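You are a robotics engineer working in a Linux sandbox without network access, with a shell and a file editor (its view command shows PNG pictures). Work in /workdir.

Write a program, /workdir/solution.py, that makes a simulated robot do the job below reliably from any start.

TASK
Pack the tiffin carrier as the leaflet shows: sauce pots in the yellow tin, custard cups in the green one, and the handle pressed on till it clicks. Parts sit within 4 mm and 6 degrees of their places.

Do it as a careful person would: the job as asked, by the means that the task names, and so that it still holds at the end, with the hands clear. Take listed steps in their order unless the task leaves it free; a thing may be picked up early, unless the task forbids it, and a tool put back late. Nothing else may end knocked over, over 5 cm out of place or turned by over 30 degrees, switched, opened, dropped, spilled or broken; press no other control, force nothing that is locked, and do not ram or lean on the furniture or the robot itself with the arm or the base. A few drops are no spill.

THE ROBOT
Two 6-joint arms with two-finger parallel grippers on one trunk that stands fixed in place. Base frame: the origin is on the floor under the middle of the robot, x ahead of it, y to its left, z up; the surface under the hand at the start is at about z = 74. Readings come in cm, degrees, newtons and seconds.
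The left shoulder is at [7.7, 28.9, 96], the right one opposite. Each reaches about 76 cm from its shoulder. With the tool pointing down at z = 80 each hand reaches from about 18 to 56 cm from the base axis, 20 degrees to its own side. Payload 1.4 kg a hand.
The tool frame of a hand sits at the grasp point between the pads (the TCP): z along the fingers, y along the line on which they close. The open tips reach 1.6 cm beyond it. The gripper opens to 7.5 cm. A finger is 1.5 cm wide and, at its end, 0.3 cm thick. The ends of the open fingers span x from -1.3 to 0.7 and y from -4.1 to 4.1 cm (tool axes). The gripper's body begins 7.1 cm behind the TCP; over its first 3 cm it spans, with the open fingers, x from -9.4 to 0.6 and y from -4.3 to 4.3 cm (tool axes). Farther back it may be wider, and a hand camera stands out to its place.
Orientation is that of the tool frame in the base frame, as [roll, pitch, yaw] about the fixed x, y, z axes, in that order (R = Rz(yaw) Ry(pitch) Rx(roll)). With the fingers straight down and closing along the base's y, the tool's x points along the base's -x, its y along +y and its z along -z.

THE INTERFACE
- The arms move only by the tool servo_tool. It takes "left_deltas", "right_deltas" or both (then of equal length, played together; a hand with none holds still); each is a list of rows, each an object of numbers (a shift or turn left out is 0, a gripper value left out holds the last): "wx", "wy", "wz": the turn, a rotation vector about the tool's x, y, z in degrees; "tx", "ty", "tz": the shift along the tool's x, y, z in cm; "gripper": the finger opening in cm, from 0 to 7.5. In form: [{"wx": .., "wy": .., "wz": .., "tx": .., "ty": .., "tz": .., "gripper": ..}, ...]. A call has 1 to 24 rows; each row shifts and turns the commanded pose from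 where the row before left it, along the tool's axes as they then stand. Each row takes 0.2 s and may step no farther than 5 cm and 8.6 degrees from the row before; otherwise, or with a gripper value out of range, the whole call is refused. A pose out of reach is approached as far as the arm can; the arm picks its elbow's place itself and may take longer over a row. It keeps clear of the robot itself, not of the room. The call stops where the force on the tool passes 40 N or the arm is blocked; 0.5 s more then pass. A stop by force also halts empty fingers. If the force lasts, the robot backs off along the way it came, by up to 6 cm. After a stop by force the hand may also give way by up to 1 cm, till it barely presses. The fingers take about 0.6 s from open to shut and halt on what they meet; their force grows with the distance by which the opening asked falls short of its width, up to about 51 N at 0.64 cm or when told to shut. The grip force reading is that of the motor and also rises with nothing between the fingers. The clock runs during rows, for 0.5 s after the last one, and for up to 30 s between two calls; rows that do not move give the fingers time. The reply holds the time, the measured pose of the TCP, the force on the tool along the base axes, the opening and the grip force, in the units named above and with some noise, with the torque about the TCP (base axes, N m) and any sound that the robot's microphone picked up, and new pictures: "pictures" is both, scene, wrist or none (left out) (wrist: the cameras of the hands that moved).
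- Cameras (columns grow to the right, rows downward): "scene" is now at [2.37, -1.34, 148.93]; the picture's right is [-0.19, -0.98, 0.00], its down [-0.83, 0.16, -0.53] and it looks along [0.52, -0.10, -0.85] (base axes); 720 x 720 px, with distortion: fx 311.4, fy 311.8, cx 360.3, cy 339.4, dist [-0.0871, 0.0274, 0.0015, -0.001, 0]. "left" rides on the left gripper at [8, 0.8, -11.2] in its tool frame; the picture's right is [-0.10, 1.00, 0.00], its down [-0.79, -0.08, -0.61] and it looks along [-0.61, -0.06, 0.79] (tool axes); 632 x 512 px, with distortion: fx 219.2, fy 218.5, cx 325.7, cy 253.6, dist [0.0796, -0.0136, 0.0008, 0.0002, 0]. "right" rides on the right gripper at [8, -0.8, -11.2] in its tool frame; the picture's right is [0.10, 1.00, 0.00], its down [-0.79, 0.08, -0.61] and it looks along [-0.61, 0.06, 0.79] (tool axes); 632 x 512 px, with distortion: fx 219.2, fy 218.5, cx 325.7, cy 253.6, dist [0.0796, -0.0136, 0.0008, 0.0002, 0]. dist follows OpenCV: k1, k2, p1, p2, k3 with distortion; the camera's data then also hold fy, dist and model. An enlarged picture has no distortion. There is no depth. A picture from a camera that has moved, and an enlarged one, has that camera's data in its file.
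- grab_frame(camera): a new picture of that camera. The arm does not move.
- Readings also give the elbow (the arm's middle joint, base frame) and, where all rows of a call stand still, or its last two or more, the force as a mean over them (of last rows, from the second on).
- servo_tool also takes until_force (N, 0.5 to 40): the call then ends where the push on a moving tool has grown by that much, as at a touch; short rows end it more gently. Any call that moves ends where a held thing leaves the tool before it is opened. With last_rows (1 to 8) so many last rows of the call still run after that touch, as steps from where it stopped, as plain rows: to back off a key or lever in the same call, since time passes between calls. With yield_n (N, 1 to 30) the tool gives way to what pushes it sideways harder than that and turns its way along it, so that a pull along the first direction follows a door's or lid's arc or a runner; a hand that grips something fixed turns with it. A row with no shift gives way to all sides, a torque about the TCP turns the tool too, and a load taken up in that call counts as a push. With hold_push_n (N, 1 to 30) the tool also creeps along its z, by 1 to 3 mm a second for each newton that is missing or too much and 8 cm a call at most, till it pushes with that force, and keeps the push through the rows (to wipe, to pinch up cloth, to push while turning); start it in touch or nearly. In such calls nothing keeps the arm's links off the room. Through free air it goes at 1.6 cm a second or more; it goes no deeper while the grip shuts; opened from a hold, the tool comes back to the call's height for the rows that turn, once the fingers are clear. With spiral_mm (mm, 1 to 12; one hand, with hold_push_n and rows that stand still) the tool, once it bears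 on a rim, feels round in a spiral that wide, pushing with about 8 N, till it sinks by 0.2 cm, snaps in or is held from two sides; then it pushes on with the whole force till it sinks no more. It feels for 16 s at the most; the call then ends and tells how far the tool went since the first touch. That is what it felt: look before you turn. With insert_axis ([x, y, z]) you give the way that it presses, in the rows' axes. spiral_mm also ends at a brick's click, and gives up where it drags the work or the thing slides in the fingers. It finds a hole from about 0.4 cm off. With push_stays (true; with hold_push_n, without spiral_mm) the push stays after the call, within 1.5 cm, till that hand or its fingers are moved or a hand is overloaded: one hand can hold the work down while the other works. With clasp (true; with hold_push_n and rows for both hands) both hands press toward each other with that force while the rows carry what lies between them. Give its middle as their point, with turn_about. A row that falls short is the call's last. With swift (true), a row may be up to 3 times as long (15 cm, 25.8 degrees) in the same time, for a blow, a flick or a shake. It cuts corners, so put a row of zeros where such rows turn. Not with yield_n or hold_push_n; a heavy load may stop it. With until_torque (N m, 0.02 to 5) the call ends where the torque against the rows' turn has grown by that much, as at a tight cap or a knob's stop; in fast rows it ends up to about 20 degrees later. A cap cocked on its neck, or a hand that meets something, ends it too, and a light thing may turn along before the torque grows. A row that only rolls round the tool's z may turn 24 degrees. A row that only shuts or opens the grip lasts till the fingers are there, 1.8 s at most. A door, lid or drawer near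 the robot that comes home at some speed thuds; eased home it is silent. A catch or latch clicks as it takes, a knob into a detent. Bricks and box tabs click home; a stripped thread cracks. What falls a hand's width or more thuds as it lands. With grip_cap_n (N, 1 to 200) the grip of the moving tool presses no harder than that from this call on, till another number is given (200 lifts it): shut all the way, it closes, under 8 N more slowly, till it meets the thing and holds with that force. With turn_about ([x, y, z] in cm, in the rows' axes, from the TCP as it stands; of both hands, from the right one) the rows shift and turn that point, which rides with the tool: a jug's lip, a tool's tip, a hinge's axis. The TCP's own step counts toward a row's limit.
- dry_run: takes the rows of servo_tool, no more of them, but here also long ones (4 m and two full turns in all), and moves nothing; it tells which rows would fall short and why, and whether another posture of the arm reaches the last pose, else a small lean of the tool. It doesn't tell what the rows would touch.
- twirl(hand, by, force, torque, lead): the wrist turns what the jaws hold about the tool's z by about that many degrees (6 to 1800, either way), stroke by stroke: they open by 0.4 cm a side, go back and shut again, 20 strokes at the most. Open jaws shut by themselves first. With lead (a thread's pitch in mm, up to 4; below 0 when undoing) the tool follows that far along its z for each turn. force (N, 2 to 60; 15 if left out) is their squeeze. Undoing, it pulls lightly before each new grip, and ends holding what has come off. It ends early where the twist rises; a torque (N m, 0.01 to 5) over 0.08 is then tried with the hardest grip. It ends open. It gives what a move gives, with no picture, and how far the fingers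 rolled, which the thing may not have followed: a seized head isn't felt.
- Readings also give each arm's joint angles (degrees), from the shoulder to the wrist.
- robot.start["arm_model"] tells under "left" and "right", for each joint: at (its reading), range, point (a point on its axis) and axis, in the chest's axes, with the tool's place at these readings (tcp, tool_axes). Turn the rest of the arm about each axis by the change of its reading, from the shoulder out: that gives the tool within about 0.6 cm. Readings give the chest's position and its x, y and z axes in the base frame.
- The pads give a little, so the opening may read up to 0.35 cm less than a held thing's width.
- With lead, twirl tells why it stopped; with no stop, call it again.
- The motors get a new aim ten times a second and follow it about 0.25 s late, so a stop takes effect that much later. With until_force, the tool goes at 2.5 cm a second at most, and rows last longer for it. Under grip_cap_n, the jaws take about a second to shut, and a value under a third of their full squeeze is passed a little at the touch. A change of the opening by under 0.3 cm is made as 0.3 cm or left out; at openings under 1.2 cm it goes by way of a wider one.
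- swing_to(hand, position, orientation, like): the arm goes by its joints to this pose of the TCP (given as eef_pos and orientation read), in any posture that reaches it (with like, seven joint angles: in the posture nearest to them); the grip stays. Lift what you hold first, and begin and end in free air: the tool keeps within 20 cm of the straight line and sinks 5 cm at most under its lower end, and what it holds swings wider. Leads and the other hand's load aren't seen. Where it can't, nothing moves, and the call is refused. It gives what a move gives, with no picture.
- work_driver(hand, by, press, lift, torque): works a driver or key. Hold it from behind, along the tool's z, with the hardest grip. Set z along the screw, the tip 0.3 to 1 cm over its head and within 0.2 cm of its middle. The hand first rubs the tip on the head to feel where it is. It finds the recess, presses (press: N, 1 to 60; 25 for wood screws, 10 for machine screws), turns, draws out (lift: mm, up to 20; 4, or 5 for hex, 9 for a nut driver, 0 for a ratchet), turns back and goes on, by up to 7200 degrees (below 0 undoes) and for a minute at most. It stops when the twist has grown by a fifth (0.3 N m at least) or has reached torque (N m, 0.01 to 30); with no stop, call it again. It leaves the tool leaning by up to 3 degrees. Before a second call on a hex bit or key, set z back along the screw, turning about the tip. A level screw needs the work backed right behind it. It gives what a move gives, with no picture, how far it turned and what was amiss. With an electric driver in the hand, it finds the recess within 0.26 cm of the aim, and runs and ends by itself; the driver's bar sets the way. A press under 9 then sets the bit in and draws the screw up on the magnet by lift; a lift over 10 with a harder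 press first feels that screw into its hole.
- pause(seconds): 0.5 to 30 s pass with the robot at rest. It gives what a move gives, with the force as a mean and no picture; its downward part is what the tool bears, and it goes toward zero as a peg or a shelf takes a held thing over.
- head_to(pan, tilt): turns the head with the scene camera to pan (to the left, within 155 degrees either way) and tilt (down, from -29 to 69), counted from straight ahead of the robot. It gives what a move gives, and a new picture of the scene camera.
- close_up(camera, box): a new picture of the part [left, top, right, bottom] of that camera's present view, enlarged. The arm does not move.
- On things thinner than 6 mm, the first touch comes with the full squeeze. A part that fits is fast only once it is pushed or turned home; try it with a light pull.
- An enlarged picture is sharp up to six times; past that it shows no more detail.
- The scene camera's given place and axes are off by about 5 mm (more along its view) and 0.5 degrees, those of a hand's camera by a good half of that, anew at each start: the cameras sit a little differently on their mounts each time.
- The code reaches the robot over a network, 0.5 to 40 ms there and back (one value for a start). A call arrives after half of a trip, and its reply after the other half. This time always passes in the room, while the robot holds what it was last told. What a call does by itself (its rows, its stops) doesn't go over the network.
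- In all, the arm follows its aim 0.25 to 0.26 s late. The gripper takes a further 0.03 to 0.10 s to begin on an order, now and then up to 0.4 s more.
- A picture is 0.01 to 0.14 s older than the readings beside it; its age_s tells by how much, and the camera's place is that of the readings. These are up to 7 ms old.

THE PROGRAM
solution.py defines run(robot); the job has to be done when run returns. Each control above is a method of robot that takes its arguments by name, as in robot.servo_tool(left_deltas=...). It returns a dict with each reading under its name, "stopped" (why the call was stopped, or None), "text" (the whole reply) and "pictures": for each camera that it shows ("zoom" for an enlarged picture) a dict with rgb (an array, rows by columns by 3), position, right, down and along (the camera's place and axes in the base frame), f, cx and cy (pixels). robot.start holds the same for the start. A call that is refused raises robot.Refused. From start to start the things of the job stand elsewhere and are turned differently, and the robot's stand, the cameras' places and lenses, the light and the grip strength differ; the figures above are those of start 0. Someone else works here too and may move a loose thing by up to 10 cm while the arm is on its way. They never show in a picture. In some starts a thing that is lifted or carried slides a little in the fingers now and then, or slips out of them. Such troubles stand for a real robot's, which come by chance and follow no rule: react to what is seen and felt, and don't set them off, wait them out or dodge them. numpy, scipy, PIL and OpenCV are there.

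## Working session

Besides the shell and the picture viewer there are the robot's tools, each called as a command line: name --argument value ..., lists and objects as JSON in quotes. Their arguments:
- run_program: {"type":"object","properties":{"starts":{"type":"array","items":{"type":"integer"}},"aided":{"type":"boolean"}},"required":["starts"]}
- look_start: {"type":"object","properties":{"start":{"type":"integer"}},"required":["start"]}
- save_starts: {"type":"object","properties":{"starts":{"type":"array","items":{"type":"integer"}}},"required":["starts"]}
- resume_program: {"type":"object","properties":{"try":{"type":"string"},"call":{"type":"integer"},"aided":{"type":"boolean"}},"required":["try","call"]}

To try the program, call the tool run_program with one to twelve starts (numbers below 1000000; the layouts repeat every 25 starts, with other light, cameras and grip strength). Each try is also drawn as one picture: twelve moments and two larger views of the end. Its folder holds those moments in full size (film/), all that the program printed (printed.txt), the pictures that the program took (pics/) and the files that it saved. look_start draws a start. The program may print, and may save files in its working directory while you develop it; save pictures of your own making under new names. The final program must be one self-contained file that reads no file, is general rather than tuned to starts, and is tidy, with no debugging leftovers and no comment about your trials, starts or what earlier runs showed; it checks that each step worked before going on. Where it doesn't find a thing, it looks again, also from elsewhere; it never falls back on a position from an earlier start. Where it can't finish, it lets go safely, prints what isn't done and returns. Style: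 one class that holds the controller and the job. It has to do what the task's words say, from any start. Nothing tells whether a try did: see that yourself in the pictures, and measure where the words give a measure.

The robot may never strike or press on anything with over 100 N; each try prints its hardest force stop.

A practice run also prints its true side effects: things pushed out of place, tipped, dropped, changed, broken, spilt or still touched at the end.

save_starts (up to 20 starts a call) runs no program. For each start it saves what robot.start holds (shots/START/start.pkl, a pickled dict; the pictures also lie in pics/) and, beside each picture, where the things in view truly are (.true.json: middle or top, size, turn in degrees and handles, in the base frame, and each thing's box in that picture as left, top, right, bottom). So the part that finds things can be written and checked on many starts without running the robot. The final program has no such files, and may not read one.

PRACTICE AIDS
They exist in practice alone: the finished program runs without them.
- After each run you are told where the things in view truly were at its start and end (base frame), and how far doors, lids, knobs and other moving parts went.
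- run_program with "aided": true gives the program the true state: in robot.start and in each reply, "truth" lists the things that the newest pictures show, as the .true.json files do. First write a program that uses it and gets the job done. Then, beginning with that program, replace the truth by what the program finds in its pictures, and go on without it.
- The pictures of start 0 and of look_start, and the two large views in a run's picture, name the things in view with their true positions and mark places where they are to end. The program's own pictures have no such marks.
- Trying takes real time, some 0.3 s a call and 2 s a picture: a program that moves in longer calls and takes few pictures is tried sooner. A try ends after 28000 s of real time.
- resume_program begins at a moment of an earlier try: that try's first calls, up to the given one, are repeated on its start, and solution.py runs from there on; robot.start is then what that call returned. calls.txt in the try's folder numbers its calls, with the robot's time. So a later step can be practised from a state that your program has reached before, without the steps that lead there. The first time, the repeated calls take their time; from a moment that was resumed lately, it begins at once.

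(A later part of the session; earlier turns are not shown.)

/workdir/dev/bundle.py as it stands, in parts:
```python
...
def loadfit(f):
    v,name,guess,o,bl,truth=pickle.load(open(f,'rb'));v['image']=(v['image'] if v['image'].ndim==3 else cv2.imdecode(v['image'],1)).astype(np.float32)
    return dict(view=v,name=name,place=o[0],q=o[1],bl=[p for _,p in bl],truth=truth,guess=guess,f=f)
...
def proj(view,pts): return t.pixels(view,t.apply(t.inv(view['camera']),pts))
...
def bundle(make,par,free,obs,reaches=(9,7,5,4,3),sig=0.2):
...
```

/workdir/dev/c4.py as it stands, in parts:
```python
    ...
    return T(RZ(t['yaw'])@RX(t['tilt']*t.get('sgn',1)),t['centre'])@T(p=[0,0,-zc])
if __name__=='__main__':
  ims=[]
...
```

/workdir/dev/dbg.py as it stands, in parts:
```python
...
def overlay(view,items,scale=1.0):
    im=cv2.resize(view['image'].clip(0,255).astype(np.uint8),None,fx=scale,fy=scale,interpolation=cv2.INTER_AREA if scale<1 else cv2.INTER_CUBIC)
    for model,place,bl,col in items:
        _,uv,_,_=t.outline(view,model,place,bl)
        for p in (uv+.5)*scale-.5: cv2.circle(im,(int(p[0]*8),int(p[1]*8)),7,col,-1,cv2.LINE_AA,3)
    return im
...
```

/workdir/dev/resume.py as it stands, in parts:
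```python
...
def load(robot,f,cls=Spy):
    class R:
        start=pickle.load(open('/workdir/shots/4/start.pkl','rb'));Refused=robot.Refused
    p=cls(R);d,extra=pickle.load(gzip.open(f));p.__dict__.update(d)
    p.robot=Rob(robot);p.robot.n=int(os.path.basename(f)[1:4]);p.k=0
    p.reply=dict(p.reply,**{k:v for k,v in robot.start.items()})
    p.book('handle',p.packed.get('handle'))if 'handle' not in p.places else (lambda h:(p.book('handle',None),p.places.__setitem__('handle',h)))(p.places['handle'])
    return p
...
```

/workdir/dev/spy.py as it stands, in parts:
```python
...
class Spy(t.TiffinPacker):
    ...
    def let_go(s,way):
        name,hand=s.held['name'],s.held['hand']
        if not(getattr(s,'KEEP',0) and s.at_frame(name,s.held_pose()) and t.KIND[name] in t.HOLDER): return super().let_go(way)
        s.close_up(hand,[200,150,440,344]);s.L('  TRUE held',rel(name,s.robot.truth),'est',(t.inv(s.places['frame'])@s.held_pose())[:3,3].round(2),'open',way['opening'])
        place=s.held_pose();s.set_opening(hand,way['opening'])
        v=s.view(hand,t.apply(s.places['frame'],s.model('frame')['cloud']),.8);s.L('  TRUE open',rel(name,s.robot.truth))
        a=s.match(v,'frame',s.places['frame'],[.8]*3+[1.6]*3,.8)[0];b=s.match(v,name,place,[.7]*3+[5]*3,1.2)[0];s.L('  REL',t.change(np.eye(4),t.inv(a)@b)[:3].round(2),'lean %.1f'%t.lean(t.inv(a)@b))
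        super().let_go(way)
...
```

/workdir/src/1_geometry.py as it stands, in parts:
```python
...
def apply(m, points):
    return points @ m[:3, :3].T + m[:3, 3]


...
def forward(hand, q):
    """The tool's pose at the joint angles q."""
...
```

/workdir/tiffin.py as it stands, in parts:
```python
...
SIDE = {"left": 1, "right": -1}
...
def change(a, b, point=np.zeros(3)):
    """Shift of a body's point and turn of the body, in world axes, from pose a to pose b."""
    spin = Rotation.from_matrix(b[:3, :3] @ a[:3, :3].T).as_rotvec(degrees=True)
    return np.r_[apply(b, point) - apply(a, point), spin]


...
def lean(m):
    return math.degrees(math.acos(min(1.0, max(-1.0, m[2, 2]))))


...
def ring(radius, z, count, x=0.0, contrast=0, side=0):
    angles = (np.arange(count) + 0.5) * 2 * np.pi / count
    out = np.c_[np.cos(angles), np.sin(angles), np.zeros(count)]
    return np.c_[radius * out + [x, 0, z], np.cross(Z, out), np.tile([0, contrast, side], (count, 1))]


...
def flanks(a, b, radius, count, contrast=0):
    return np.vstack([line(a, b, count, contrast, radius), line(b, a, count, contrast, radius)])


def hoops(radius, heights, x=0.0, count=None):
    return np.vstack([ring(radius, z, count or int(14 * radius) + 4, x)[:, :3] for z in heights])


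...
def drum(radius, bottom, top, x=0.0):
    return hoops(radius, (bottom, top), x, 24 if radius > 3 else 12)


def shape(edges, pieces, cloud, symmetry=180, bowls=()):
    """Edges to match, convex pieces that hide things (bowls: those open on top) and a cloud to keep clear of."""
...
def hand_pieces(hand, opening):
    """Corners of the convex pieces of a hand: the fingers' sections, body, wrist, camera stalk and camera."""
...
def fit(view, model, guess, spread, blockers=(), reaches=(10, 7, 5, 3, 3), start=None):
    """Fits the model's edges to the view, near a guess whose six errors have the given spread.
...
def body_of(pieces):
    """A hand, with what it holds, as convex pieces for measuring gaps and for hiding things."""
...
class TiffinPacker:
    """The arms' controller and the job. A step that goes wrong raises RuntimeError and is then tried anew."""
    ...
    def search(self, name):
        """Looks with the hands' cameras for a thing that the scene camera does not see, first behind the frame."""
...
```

View /tmp/m.png

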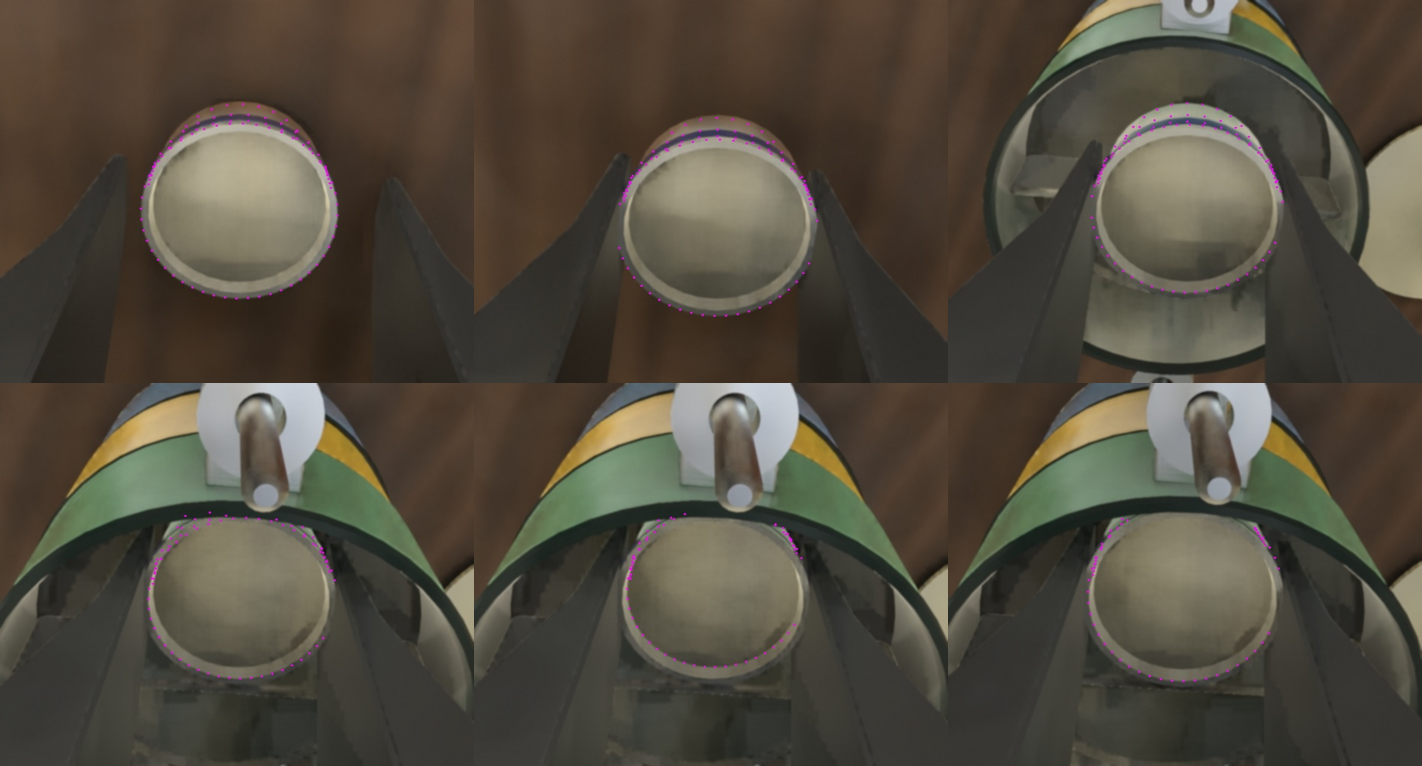

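```bash
cd /workdir; cat dev/h2.py | head -40; for d in runs/023_*; do echo $d $(ls $d/*.pkl | wc -l); done; cat dev/vis.py | head -30; grep -h "hand first cup\|hand second cup" runs/023_start0/log.txt | cut -c1-60 | head -30
```

```text
from bundle import *
from tiffin import *
def make(p):
    edges=[ring(5.4,p['fz'],50,contrast=-1,side=1)];pieces=[drum(5.38,0,.55)]
    for s in (-1,1):
        tab = np.array([[5.6, -1.07, 0.42], [7.87, -1.07, 0.42], [7.87, 1.07, 0.42], [5.6, 1.07, 0.42]]) * [s, s, 1]
        edges += [polyline(tab, (6, 6, 6), contrast=-1),flanks([s * ROD_X, 0, 1], [s * ROD_X, 0, 16], 0.28, 30),ring(p['tr'], p['top'], 8, s * ROD_X, side=-1)]
        pieces += [drum(0.25, 0, 17.4, s * ROD_X)]
    for k in range(3):
        z=p['z0']+k*p['pitch']
        edges+=[ring(p['r1'],z+p['b1'],50,contrast=1,side=1),ring(p['r2'],z+p['b2'],50,contrast=-1,side=1),flanks([0,0,z+.8],[0,0,z+4.4],p['r3'],8)]
        pieces.append(drum(5.42,z+.5,z+5))
        for s in (-1,1):
            edges += [ring(1.1, z+4.22, 24, s * ROD_X), ring(0.43, z+4.22, 16, s * ROD_X, contrast=1),ring(1.1, z+3.24, 12, s * ROD_X, side=1)]
            pieces.append(drum(1.1, z+3.24, z+4.22, s * ROD_X))
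    edges+=[ring(p['lr'],p['lz'],50,contrast=-1,side=-1),ring(p['kr'],p['kz'],24,contrast=1,side=-1),ring(p['kb'],p['kbz'],24,contrast=1,side=1),flanks([0,0,15.7],[0,0,16.9],p['kf'],6)]
    pieces+=[drum(.9,15,17.1),drum(5.3,14.5,14.9)]
    return shape(edges,pieces,[lattice((-7.8,7.8),(-5.5,5.5),(0,17.7))])
par=dict(fz=.55,top=17.45,tr=.2,z0=.75,pitch=4.5,r1=5.52,b1=4.8,r2=5.5,b2=5.0,r3=5.5,lr=5.5,lz=15.05,kr=1.07,kz=17.1,kb=1.0,kbz=15.5,kf=1.04)
obs=[]
for d,ks in (('020',(6,21,26,31,33)),('022',(7,11,15,17))):
  for k in ks:
    o=loadfit('runs/%s_start4/f%03d.pkl'%(d,k));bl=o['bl']
    o['blockers']=[(body_of(hand_pieces(h,2.0)),p) for h,p in zip(SIDE,bl[:2])]+[(handle_shape(),bl[-1])]
    obs.append(o)
par=bundle(make,par,[k for k in par if k not in('fz','tr')],obs,reaches=(12,9,9,7,7,5,4,3,3))
m=make(par);ims=[]
for i,o in enumerate(obs):
    pl,q,_=fit(o['view'],m,o['place'],[1,1,1,5,5,5],o.get('blockers',[]),(5,3,3));print(o['f'][-8:],'%.2f %.2f'%(o['q'],q),change(o['guess'],pl,m['centre']).round(2))
    cv2.imwrite('/tmp/h%02d.png'%i,overlay(o['view'],[(m,pl,o.get('blockers',[]),(255,0,255))],1.5)[...,::-1])
runs/023_start0 176
runs/023_start1 178
runs/023_start2 195
runs/023_start7 188
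from base import *
from scipy.spatial import ConvexHull
def unit(v): return v/np.linalg.norm(v,axis=-1,keepdims=True)
def apply(M,X): return X@M[:3,:3].T+M[:3,3]
def ring(radius,z,x=0.,bright=0,n=72,thick=0.,side=0):
    a=(np.arange(n)+.5)*2*np.pi/n
    out=np.c_[np.cos(a),np.sin(a),0*a]
    return np.c_[radius*out+[x,0,z],np.cross([0,0,1],out),np.tile([thick,bright,side],(n,1))]
def line(a,b,bright=0,n=10,thick=0.,side=0):
    a,b=np.array(a,float),np.array(b,float)
    t=(np.arange(n)[:,None]+.5)/n
    return np.c_[a+t*(b-a),np.tile(np.r_[unit(b-a),thick,bright,side],(n,1))]
def flanks(a,b,radius,n=10):
    return np.vstack([line(a,b,0,n,radius),line(b,a,0,n,radius)])
def solid(points,hollow=False):
    pl=np.unique(np.round(ConvexHull(points).equations,4),axis=0)
    return pl,hollow
def drum(r0,z0,z1,x=0.,r1=None,n=24):
    return np.vstack([ring(r0,z0,x,n=n)[:,:3],ring(r1 or r0,z1,x,n=n)[:,:3]])
def block(xs,ys,zs): return np.array([[x,y,z] for x in xs for y in ys for z in zs],float)
def hidden(points,eye,solids):
    out=np.zeros(len(points),bool)
    way=unit(eye-points);far=np.linalg.norm(eye-points,axis=1)
    for pl,hollow in solids:
        gap=points@pl[:,:3].T+pl[:,3]+0.03
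        rate=way@pl[:,:3].T
        t=-gap/np.where(np.abs(rate)<1e-9,1e-9,rate)
        leave=np.where(rate>=0,t,np.inf)
        enter=np.maximum(np.where(rate<0,t,-np.inf).max(1),0)
        hit=np.minimum(leave.min(1),far)-enter>0.05
339   422s   fit#142 hand first cup q0.76 d [-0.02  0.24  0.
344   426s   fit#143 hand first cup q0.76 d [-0.04 -0.11  0.
346   428s   fit#144 hand first cup q0.75 d [-0.12 -0.14 -0.
350   433s   fit#145 hand first cup q0.72 d [-0.   -0.    0.
354   441s   fit#147 hand first cup q0.74 d [-0.02  0.05  0.
358   442s   fit#151 hand first cup q0.63 d [ 0.05  0.05  0.
361   442s   fit#155 hand first cup q0.71 d [ 0.01  0.    0.
367   446s   fit#159 hand first cup q0.55 d [-0.04 -0.11 -0.
367   446s   fit#160 hand first cup q0.53 d [-0.04 -0.11 -0.
376   453s   fit#164 hand first cup q0.67 d [ 0.01 -0.02 -0.
380   454s   fit#168 hand first cup q0.83 d [-0.05  0.01 -0.
391   471s   fit#171 hand second cup q0.75 d [ 0.24 -0.16  0
394   474s   fit#172 hand second cup q0.74 d [-0.15 -0.26  0
396   475s   fit#173 hand second cup q0.76 d [-0.06 -0.05 -0
400   480s   fit#174 hand second cup q0.77 d [-0.03  0.03  0
404   489s   fit#176 hand second cup q0.73 d [ 0.   -0.01  0
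407   489s   fit#180 hand second cup q0.70 d [-0.01  0.   -0
411   491s   fit#184 hand second cup q0.69 d [ 0.    0.01  0
415   493s   fit#188 hand second cup q0.82 d [ 0.06  0.05 -0
```

```bash
cd /workdir; cat > dev/k1.py <<'E'
from bundle import *
import glob
name=sys.argv[1]
ims=[]
for d in sorted(glob.glob('runs/023_*')):
    L=[loadfit(f) for f in sorted(glob.glob(d+'/f*.pkl'))]
    L=[o for o in L if o['name'].endswith(name)]
    h=[o for o in L if o['view']['camera'][2,3]<140];s=[o for o in L if o['view']['camera'][2,3]>140]
    for o in [h[i] for i in (1,3,len(h)//3,len(h)//2-1)]+[s[1],s[-1]]:
        v=o['view'];m=t.TiffinPacker.__dict__ and getattr(t,name+'_shape')()
        uv=proj(v,t.apply(o['place'],m['cloud']));c=(uv.max(0)+uv.min(0))/2;r=(uv.max(0)-uv.min(0)).max()*.6
        M=np.array([[130/r,0,130-c[0]*130/r],[0,130/r,130-c[1]*130/r]])
        ims.append(cv2.warpAffine(v['image'],M,(260,260),flags=cv2.INTER_CUBIC).clip(0,255).astype(np.uint8))
cv2.imwrite('/tmp/m.png',np.vstack([np.hstack(ims[i:i+6]) for i in range(0,len(ims),6)])[...,::-1])
E
python3 dev/k1.py cup
```

```text
(no output)
```

View /tmp/m.png

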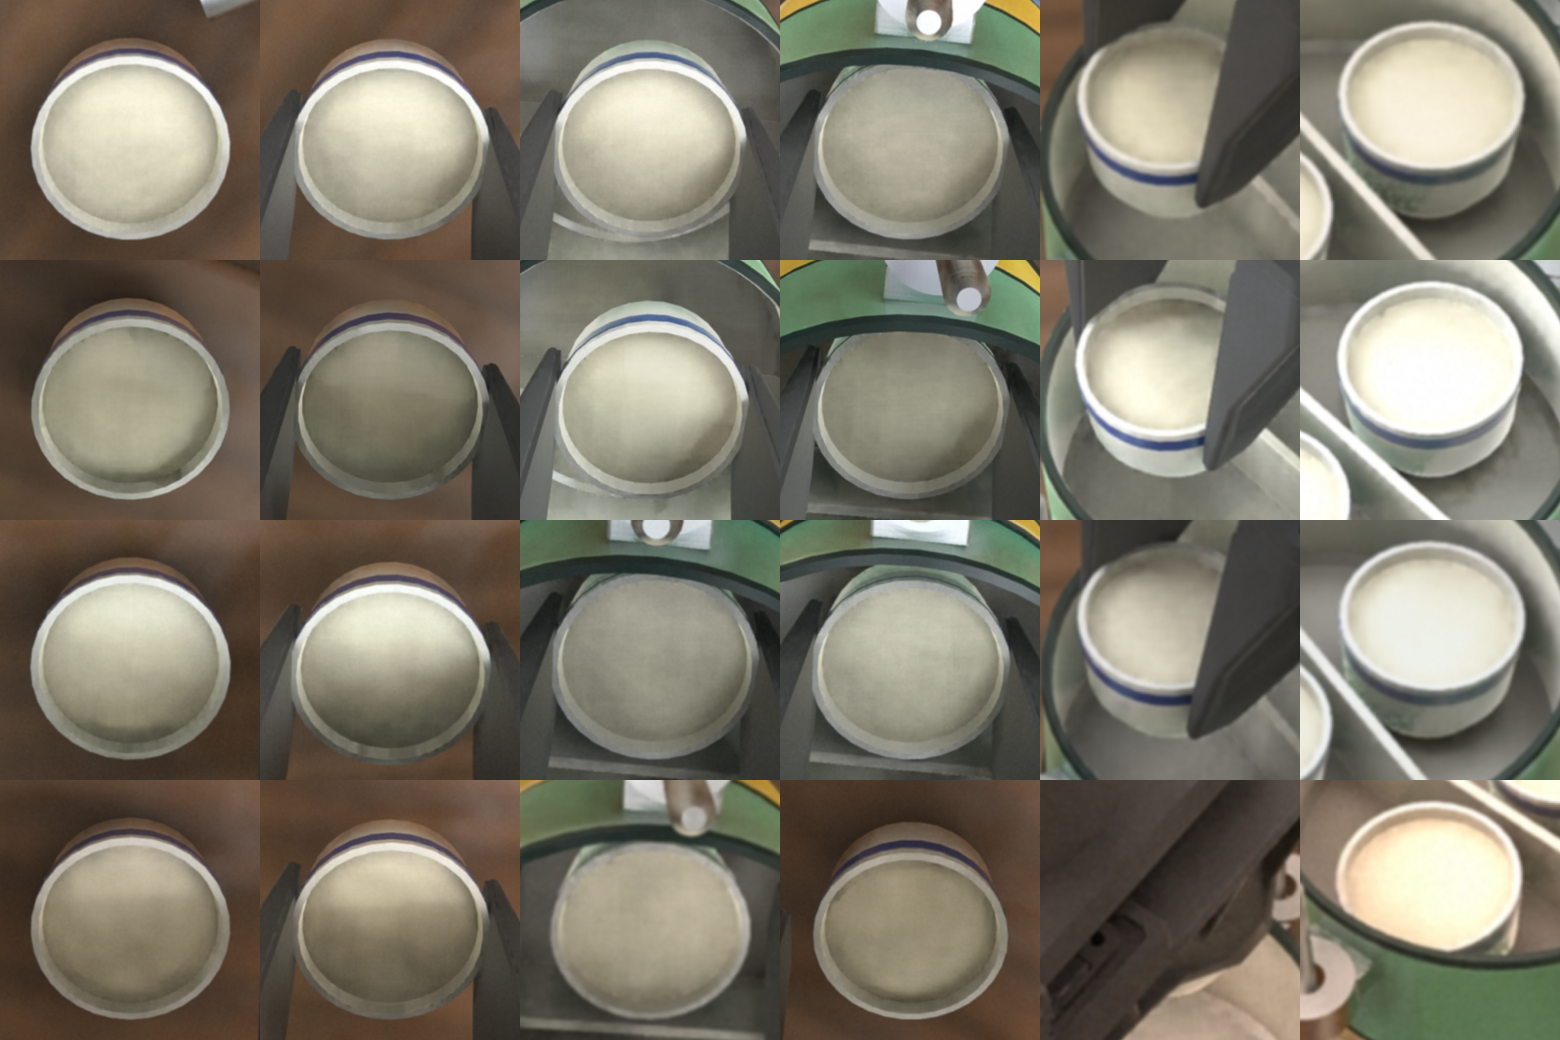

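```bash
cd /workdir; cat > dev/k2.py <<'E'
from bundle import *
from tiffin import *
import glob,re
def gather(name,runs='runs/023_*'):
    obs=[]
    for d in sorted(glob.glob(runs)):
        log=open(d+'/log.txt').read().split('\n');op={}
        cur=7.5
        for l in log:
            m=re.search(r'open ([\d.]+) grip',l)
            if m: cur=float(m.group(1))
            m=re.search(r'fit#(\d+)',l)
            if m: op[int(m.group(1))]=cur
        fr=None
        for f in sorted(glob.glob(d+'/f*.pkl')):
            k=int(f[-7:-4]);raw=pickle.load(open(f,'rb'))
            if raw[1]=='frame' and raw[0]['camera'][2,3]>140: fr=raw[3][0]
            if not raw[1].endswith(name): continue
            o=loadfit(f);o['scene']=o['view']['camera'][2,3]>140;o['frame']=fr
            o['blockers']=[(body_of(hand_pieces(h,op[k])),p) for h,p in zip(SIDE,o['bl'][:2])]
            o['inframe']=fr is not None and norm((o['place']-fr)[:2,3])<6.5
            obs.append(o)
    return obs
if __name__=='__main__':
    def make(p):
        edges = [ring(p['r'], 2.7, 50), ring(p['r0'], p['z0'], 30, side=1), ring(p['rb'], p['zb'], 36, contrast=-1, side=1),
             ring(p['rb'], p['zc'], 36, contrast=1, side=1), flanks([0, 0, 1.2], [0, 0, 2.6], p['rf'], 6),
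             ring(p['ri'],p['zi'],40,side=-1),ring(p['rn'],2.7,40,side=1)]
        return shape(edges, [drum(1.8, 1, 2.2), drum(1.5, 0, 1)], [hoops(2.1, (0, 1.5, 2.7)), hoops(1, [2.7])], 15)
    obs=[o for o in gather('cup') if o['q']>.66 and (not o['inframe'] or o['place'][2,3]>88)]
    print(len(obs),sum(o['scene'] for o in obs))
    par=dict(r=2.11,r0=1.77,z0=.4,rb=2.07,zb=2.42,zc=2.03,rf=2.05,ri=1.88,zi=2.35,rn=1.93)
    par=bundle(make,par,[k for k in par if k!='r'],obs,reaches=(5,5,4,4,3,3))
    m=make(par);ims=[]
    for o in obs[::5]:
        pl,q,_=fit(o['view'],m,o['place'],[1,1,1,5,5,5],o['blockers'],(5,3,3));print(o['f'][-16:],'%.2f %.2f'%(o['q'],q),change(o['guess'],pl,m['centre']).round(2),'lean %.1f'%lean(pl))
        v=o['view'];uv=proj(v,t.apply(o['place'],m['cloud']));c=(uv.max(0)+uv.min(0))/2;r=(uv.max(0)-uv.min(0)).max()*.6
        im=overlay(v,[(m,pl,o['blockers'],(255,0,255))],2)
        ims.append(cv2.warpAffine(im,np.array([[90/r,0,180-c[0]*180/r],[0,90/r,180-c[1]*180/r]]),(360,360),flags=cv2.INTER_AREA))
    cv2.imwrite('/tmp/m.png',np.vstack([np.hstack(ims[i:i+4]) for i in (0,4)])[...,::-1])
E
python3 dev/k2.py
```

```text
60 12
{'r': 2.11, 'r0': 1.947, 'z0': 0.743, 'rb': 2.084, 'zb': 2.441, 'zc': 2.045, 'rf': 2.094, 'ri': 1.904, 'zi': 2.322, 'rn': 1.949}
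_start0/f142.pkl 0.76 0.88 [-0.01  0.22 -0.02 -0.51  0.81  0.  ] lean 1.0
_start0/f149.pkl 0.73 0.73 [ 0.35 -0.1  -0.48 -1.54 -0.82 -0.  ] lean 1.3
_start0/f172.pkl 0.74 0.84 [-0.16 -0.25  0.08 -0.55  0.2   0.  ] lean 0.6
_start1/f145.pkl 0.73 0.84 [-0.44 -0.08 -0.11 -0.59  0.64  0.01] lean 0.9
_start1/f152.pkl 0.80 0.81 [ 0.18 -0.04 -0.36 -0.47 -0.71  0.02] lean 1.0
_start1/f174.pkl 0.71 0.83 [-0.28 -0.23 -0.23 -0.65  0.34  0.  ] lean 0.7
_start1/f183.pkl 0.76 0.91 [-0.04  0.06 -0.1   1.18  0.28  0.  ] lean 0.6
_start2/f179.pkl 0.69 0.89 [-0.01  0.01  0.24 -1.87 -0.92  0.01] lean 3.0
_start2/f208.pkl 0.73 0.86 [-0.03 -0.17  0.03 -0.56  0.02  0.01] lean 0.6
_start7/f147.pkl 0.72 0.86 [ 0.02  0.01  0.   -0.18  0.03  0.  ] lean 0.2
_start7/f166.pkl 0.78 0.85 [ 0.05  0.14  0.01  0.01 -0.35 -0.01] lean 0.4
_start7/f173.pkl 0.85 0.83 [ 0.3   0.   -0.35 -0.36 -0.5  -0.  ] lean 1.6
```

View /tmp/m.png

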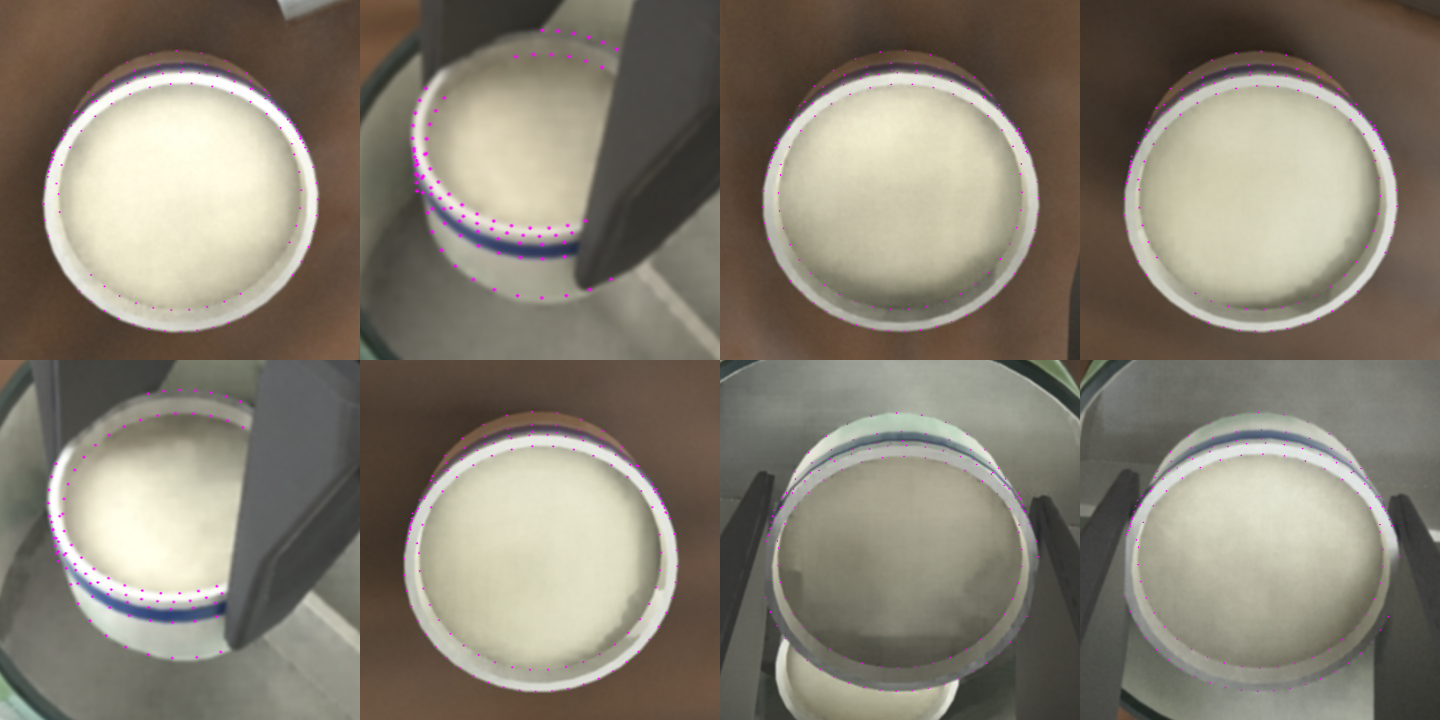

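```bash
cd /workdir; cat > dev/k3.py <<'E'
from k2 import *
def tor(e,r): e=e.copy();e[:,6]=r;return e
def show(m,obs,step):
    ims=[]
    for o in obs[::step]:
        pl,q,_=fit(o['view'],m,o['place'],[1,1,1,5,5,5],o['blockers'],(5,3,3));print(o['f'][-16:],'scene' if o['scene'] else 'hand ','%.2f %.2f'%(o['q'],q),change(o['guess'],pl,m['centre']).round(2),'lean %.1f'%lean(pl))
        v=o['view'];uv=proj(v,t.apply(o['place'],m['cloud']));c=(uv.max(0)+uv.min(0))/2;r=(uv.max(0)-uv.min(0)).max()*.6
        im=overlay(v,[(m,pl,o['blockers'],(255,0,255))],2)
        ims.append(cv2.warpAffine(im,np.array([[90/r,0,180-c[0]*180/r],[0,90/r,180-c[1]*180/r]]),(360,360),flags=cv2.INTER_AREA))
    cv2.imwrite('/tmp/m.png',np.vstack([np.hstack(ims[i:i+4]) for i in (0,4)])[...,::-1])
if __name__=='__main__':
  if sys.argv[1]=='cup':
    def make(p):
        edges = [ring(p['r'], 2.7, 50), tor(ring(p['r0'], p['z0'], 30, side=1),p['t']), ring(p['rb'], p['zb'], 36, contrast=-1, side=1),
             ring(p['rb'], p['zc'], 36, contrast=1, side=1), flanks([0, 0, 1.2], [0, 0, 2.6], p['rf'], 6),
             ring(p['ri'],p['zi'],40,side=-1),ring(p['rn'],2.7,40,side=1)]
        return shape(edges, [drum(1.8, 1, 2.2), drum(1.5, 0, 1)], [hoops(2.1, (0, 1.5, 2.7)), hoops(1, [2.7])], 15)
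    obs=[o for o in gather('cup') if o['q']>.66 and (not o['inframe'] or o['place'][2,3]>88)]
    par=dict(r=2.11,r0=1.3,z0=.8,t=.7,rb=2.084,zb=2.44,zc=2.045,rf=2.09,ri=1.9,zi=2.32,rn=1.95)
    par=bundle(make,par,[k for k in par if k!='r'],obs,reaches=(5,5,4,4,3,3),sig=.4);show(make(par),obs,5)
  if sys.argv[1]=='pot':
    def make(p):
        edges = [ring(p['r1'], 2.9, 40, side=1), ring(2.1, p['z2'], 40, side=-1), ring(p['r3'], p['z3'], 40, side=1),
             ring(p['r4'], p['z4'], 30, side=1), flanks([0, 0, 2.2], [0, 0, 2.75], p['r5'], 4),
             flanks([0, 0, 0.2], [0, 0, 2], p['r6'], 6)]
        return shape(edges, [drum(2.05, 2.2, 2.8), drum(1.75, 0, 2.2)], [hoops(2.1, (0, 1.5, 2.9)), hoops(1, [2.9])], 15)
    obs=[o for o in gather('pot') if o['q']>.6 and (not o['inframe'] or o['place'][2,3]>83.5)];print(len(obs))
    par=dict(r1=2.,z2=2.85,r3=1.81,z3=.05,r4=2.1,z4=2.1,r5=2.1,r6=1.87)
    par=bundle(make,par,[k for k in par],obs,reaches=(5,5,4,4,3,3),sig=.2);show(make(par),obs,len(obs)//9)
E
python3 dev/k3.py cup; python3 dev/k3.py pot
```

```text
{'r': 2.11, 'r0': 1.296, 'z0': 0.953, 't': 0.681, 'rb': 2.084, 'zb': 2.442, 'zc': 2.046, 'rf': 2.094, 'ri': 1.904, 'zi': 2.323, 'rn': 1.949}
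_start0/f142.pkl hand  0.76 0.88 [-0.01  0.22 -0.03 -0.52  0.74 -0.  ] lean 0.9
_start0/f149.pkl scene 0.73 0.69 [-0.06 -0.05  0.03 -2.    0.07 -0.01] lean 1.4
_start0/f172.pkl hand  0.74 0.84 [-0.16 -0.25  0.08 -0.52  0.2  -0.  ] lean 0.6
_start1/f145.pkl hand  0.73 0.84 [-0.44 -0.08 -0.11 -0.56  0.65  0.  ] lean 0.9
_start1/f152.pkl scene 0.80 0.83 [ 0.12 -0.04 -0.28 -0.53 -0.56  0.01] lean 1.1
_start1/f174.pkl hand  0.71 0.81 [-0.28 -0.23 -0.24 -0.61  0.27  0.  ] lean 0.7
_start1/f183.pkl hand  0.76 0.90 [-0.04  0.06 -0.1   1.2   0.25  0.  ] lean 0.6
_start2/f179.pkl hand  0.69 0.89 [-0.01  0.01  0.24 -1.85 -0.93  0.01] lean 2.9
_start2/f208.pkl hand  0.73 0.85 [-0.03 -0.17  0.02 -0.57 -0.02  0.01] lean 0.6
_start7/f147.pkl hand  0.72 0.86 [ 0.02  0.01  0.   -0.18  0.02  0.  ] lean 0.2
_start7/f166.pkl hand  0.78 0.86 [ 0.05  0.14  0.01 -0.01 -0.35 -0.  ] lean 0.4
_start7/f173.pkl scene 0.85 0.84 [ 0.22  0.01 -0.25 -0.42 -0.29 -0.01] lean 1.4
103
{'r1': 2.002, 'z2': 2.776, 'r3': 1.81, 'z3': -0.023, 'r4': 2.101, 'z4': 2.082, 'r5': 2.097, 'r6': 1.861}
_start0/f066.pkl hand  0.66 0.62 [-0.1   0.18  0.15 -1.21 -2.51 -0.03] lean 2.8
_start0/f080.pkl hand  0.86 0.85 [-0.    0.01  0.07 -0.76 -0.42 -0.01] lean 0.6
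_start0/f105.pkl hand  0.89 0.81 [ 0.   -0.01  0.07  0.74  0.41  0.  ] lean 1.2
_start1/f079.pkl hand  0.80 0.78 [ 0.01 -0.01  0.08  0.69  0.53  0.02] lean 0.9
_start1/f106.pkl scene 0.89 0.87 [-0.07  0.02  0.18 -0.13 -0.73  0.01] lean 1.0
_start2/f084.pkl hand  0.89 0.79 [-0.02  0.04  0.03 -0.77 -0.3  -0.  ] lean 1.1
_start2/f112.pkl hand  0.89 0.92 [-0.39  0.11  0.1   0.72  0.18 -0.01] lean 0.7
_start7/f062.pkl hand  0.85 0.86 [ 0.09  0.15  0.1  -0.04 -0.48  0.02] lean 0.5
_start7/f078.pkl scene 0.92 0.91 [ 0.25 -0.03 -0.36 -0.43 -0.64  0.  ] lean 1.3
_start7/f099.pkl hand  0.85 0.85 [ 0.09  0.01  0.22 -0.38  0.04  0.01] lean 1.4
```

View /tmp/m.png

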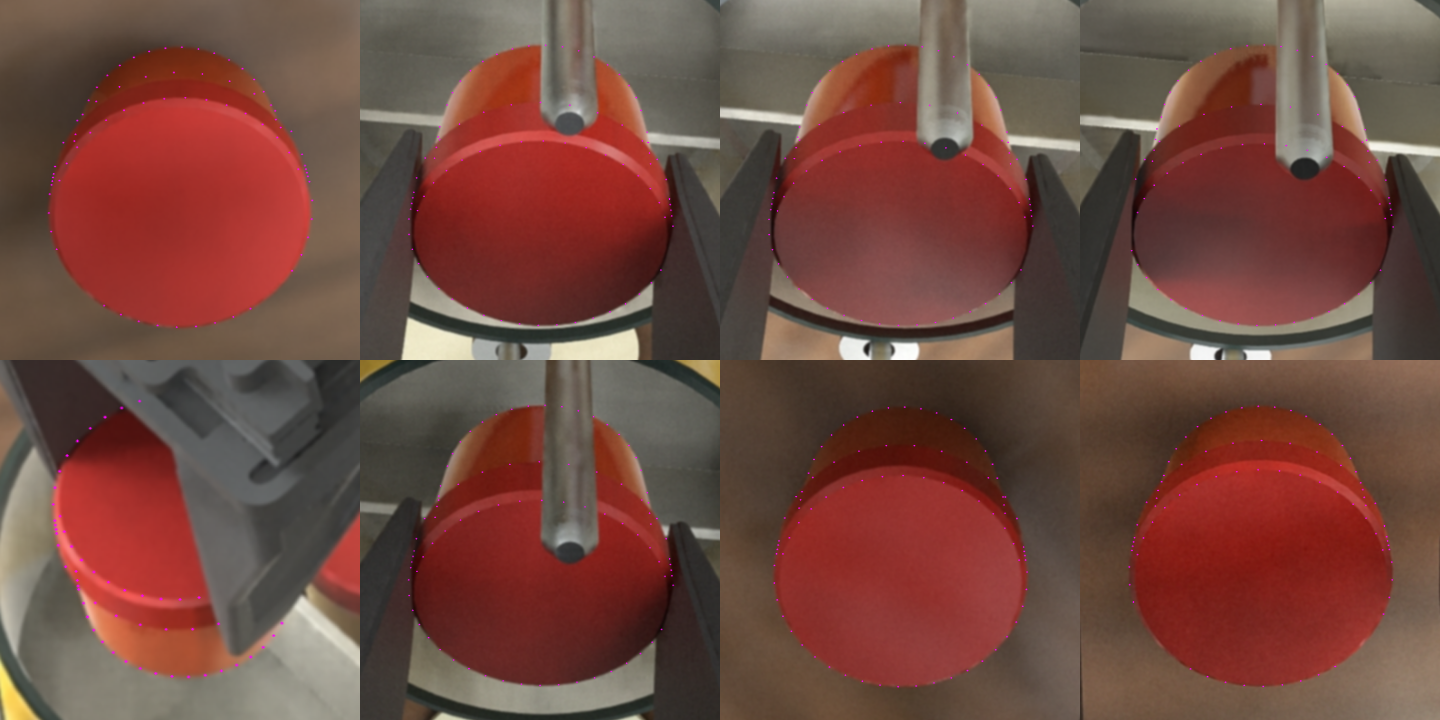

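```bash
cd /workdir; cat > dev/k4.py <<'E'
from k3 import *
obs=[o for o in gather('lid') if o['q']>.6];print(len(obs),sum(o['scene'] for o in obs))
def make(p):
    edges = [tor(ring(p['r1'], p['z1'], 90, contrast=-1, side=-1),p['t1']), tor(ring(p['r2'], p['z2'], 90, contrast=-1, side=1),p['t2']),
             ring(p['r3'], p['z3'], 24, contrast=1, side=-1), ring(p['r4'], p['z4'], 24, contrast=1, side=1),
             flanks([0, 0, 1.5], [0, 0, 2.9], p['r5'], 6)]
    cloud = [hoops(5.5, (0, 0.9)), hoops(3.5, [1.0]), hoops(1.05, (1.5, 3.2))]
    return shape(edges, [drum(0.9, 1, 3.1), np.vstack([drum(5.4, 0.1, 0.8), drum(1, 1, 1.25)])], cloud, 15)
par=dict(r1=5.52,z1=.88,t1=0,r2=5.5,z2=.62,t2=0,r3=1.07,z3=2.97,r4=1.02,z4=1.35,r5=1.02)
par=bundle(make,par,[k for k in par if k not in('z1','r1','t1','t2')],obs,reaches=(7,5,5,4,4,3,3),sig=.2)
m=make(par)
for o in obs:
    if o['scene']: print(o['f'][-16:],change(o['guess'],o['place'],m['centre']).round(2))
ims=[]
for o in [obs[i] for i in (1,3,5,6,8,9)]:
    v=o['view'];uv=proj(v,t.apply(o['place'],m['cloud']));c=(uv.max(0)+uv.min(0))/2;r=(uv.max(0)-uv.min(0)).max()*.55
    im=overlay(v,[(m,o['place'],o['blockers'],(255,0,255))],2)
    ims.append(cv2.warpAffine(im,np.array([[130/r,0,260-c[0]*260/r],[0,130/r,260-c[1]*260/r]]),(520,520),flags=cv2.INTER_AREA))
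cv2.imwrite('/tmp/m.png',np.vstack([np.hstack(ims[i:i+3]) for i in (0,3)])[...,::-1])
E
python3 dev/k4.py
```

```text
54 21
{'r1': 5.52, 'z1': 0.88, 't1': 0.0, 'r2': 5.512, 'z2': 0.621, 't2': 0.0, 'r3': 1.04, 'z3': 3.028, 'r4': 1.172, 'z4': 1.553, 'r5': 1.045}
_start0/f198.pkl [-0.29  0.07  0.21 -0.4   0.05 -0.01]
_start0/f202.pkl [-0.16  0.07  0.2  -0.13  0.39 -0.01]
_start0/f206.pkl [-0.14  0.06  0.25 -0.05  0.22 -0.01]
_start0/f210.pkl [-0.16  0.11  0.24 -0.2  -0.06 -0.  ]
_start0/f212.pkl [-0.22  0.07  0.28 -0.04 -0.05 -0.02]
_start1/f206.pkl [-0.24  0.01  0.23  0.73 -0.87  0.  ]
_start1/f210.pkl [-0.17  0.01  0.21  0.67 -0.53  0.  ]
_start1/f214.pkl [-0.11  0.08  0.26 -0.09  0.11 -0.  ]
_start1/f218.pkl [-0.12  0.08  0.26  0.02  0.22  0.  ]
_start1/f220.pkl [-0.07  0.04  0.3  -0.15 -0.03 -0.  ]
_start2/f242.pkl [-0.26  0.14  0.26 -0.57  0.45 -0.02]
_start2/f246.pkl [-0.16  0.07  0.27 -0.37  0.28  0.  ]
_start2/f250.pkl [-0.16  0.1   0.24 -0.2   0.28  0.  ]
_start2/f254.pkl [-0.15  0.14  0.26 -0.34  0.24  0.  ]
_start2/f258.pkl [-0.14  0.13  0.25 -0.32  0.33  0.01]
_start2/f260.pkl [-0.15 -0.05  0.34  0.03 -0.09 -0.01]
_start7/f210.pkl [-0.42 -0.03  0.26 -0.46  0.65 -0.  ]
_start7/f214.pkl [-0.12  0.11  0.3  -0.24  0.42 -0.  ]
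_start7/f218.pkl [-0.19  0.06  0.25 -0.28  0.17  0.  ]
_start7/f222.pkl [-0.15  0.07  0.27 -0.11  0.19  0.  ]
_start7/f224.pkl [-0.09 -0.03  0.3  -0.16 -0.09 -0.  ]
```

View /tmp/m.png

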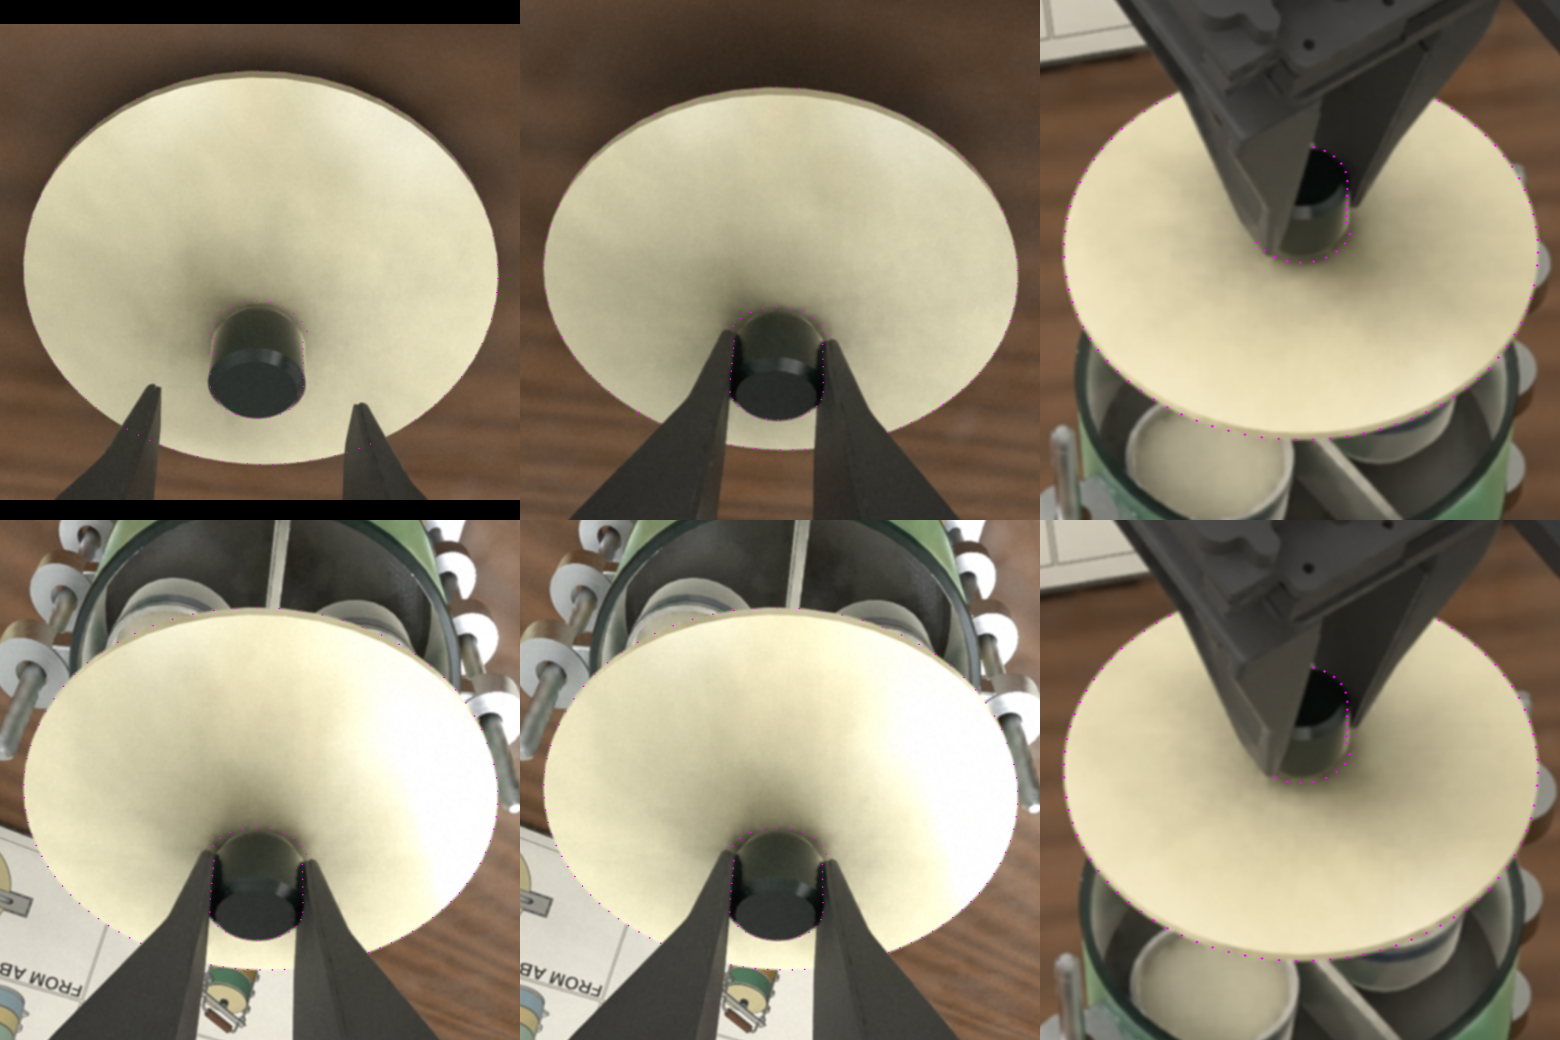

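```bash
cd /workdir; cat dev/m1.py | head -20; python3 dev/m1.py 'runs/025*' start6 409 421
```

```text
from dbg import *
import glob
D=[]
for f in sorted(glob.glob(sys.argv[1]+'/moves.pkl')):
    for n,hand,held,L,(a0,w0,r0),path,(a1,w1,r1) in pickle.load(open(f,'rb')):
        if abs(r1-path[-1]).max()>6: continue
        D.append((f,n,hand,held,L,a0,w0,r0,path[-1],a1,w1,r1))
for d in D:
    if d[0].endswith(sys.argv[2]+'/moves.pkl') and int(sys.argv[3])<=d[1]<=int(sys.argv[4]):
        f,n,hand,held,L,a0,w0,r0,tg,a1,w1,r1=d
        print(n,hand[0],held,L,'want',tg-r0,'got',r1-r0,'daim',a1-a0,'lead',a1-r1)
410 r None 2 want [ 0.67  2.64 -0.73 -1.67  0.34  0.34] got [ 0.68  3.15 -1.71 -0.9   0.07  0.38] daim [ 0.67  2.64 -0.73 -1.67  1.45  0.34] lead [ 0.08  1.95 -2.39  0.26  0.8   0.24]
412 r None 4 want [ 0.28  0.98  2.07 -3.4   0.4   0.3 ] got [ 0.39  1.72  0.86 -3.    0.58  0.52] daim [ 0.28  0.98  3.1  -3.4   0.4   0.3 ] lead [-0.03  1.21 -0.14 -0.13  0.62  0.02]
414 r None 1 want [ 0.    0.34  0.    0.    0.   -0.22] got [ 0.01  0.08  1.11 -0.86  0.06 -0.15] daim [ 0.    0.34  0.    0.    0.   -1.34] lead [-0.03  1.47 -1.25  0.73  0.57 -1.17]
415 r None 1 want [ 0.   -0.29  0.    0.    0.    0.  ] got [ 0.08 -0.29 -1.79  1.03  0.09 -0.26] daim [ 0.   -3.05  0.    0.    0.    0.  ] lead [-0.11 -1.29  0.54 -0.31  0.48 -0.91]
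416 r None 1 want [0.   0.52 0.61 0.   0.15 0.41] got [-0.03  0.43  2.36 -0.83  0.11  0.27] daim [0.   3.29 0.61 0.   0.15 1.57] lead [-0.09  1.57 -1.2   0.52  0.51  0.39]
417 r None 1 want [ 0.   -0.46 -0.64  0.    0.    0.12] got [ 0.02 -0.48 -0.15 -0.1  -0.01  0.22] daim [ 0.   -3.28 -1.68  0.    0.    0.12] lead [-0.1  -1.23 -2.73  0.62  0.52  0.29]
418 r None 1 want [ 0.    0.   -0.41  0.    0.    0.  ] got [-0.01 -0.17 -2.37  0.15 -0.04  0.06] daim [ 0.    0.   -0.41  0.    0.    0.  ] lead [-0.09 -1.06 -0.76  0.47  0.55  0.23]
419 r None 1 want [-0.1   0.19  2.02 -0.22 -0.32 -0.24] got [-0.33  0.54  3.85 -0.74 -0.41 -0.17] daim [-0.64  2.99  3.35 -0.22 -1.43 -1.49] lead [-0.4   1.39 -1.27  1.   -0.46 -1.09]
421 r first cup 6 want [ 0.   -2.28 -2.37  4.65  0.    0.  ] got [ 0.01 -2.42 -2.3   5.64 -0.01 -0.13] daim [ 0.   -5.09 -3.7   5.95  0.    0.  ] lead [-0.42 -1.14 -3.01  1.41 -0.44 -0.96]
```

```bash
cd /workdir; cat > dev/m2.py <<'E'
from dbg import *
import glob
R=[]
for f in sorted(glob.glob(sys.argv[1]+'/moves.pkl')):
    for n,hand,held,L,(a0,w0,r0),path,(a1,w1,r1) in pickle.load(open(f,'rb')):
        if abs(r1-path[-1]).max()>6 or L>1: continue
        e=t.change(t.forward(hand,r1),t.forward(hand,path[-1]))[:3]
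        R.append((r0[2],np.linalg.norm(e),held is not None))
R=np.array(R)
for a,b in ((26,45),(45,50),(50,55),(55,60),(60,65),(65,70),(70,80),(80,100),(100,170)):
    k=(R[:,0]>=a)&(R[:,0]<b)
    if k.any(): print(a,b,k.sum(),np.percentile(R[k,1],[50,80,95]).round(2))
E
python3 dev/m2.py 'runs/02[35]*'
```

```text
26 45 30 [0.34 0.57 1.17]
45 50 36 [0.15 0.32 1.02]
50 55 42 [0.17 0.25 0.69]
55 60 42 [0.19 0.35 0.65]
60 65 130 [0.14 0.29 0.5 ]
65 70 86 [0.13 0.23 0.4 ]
70 80 230 [0.13 0.23 0.42]
80 100 508 [0.13 0.24 0.45]
100 170 239 [0.1  0.19 0.34]
```

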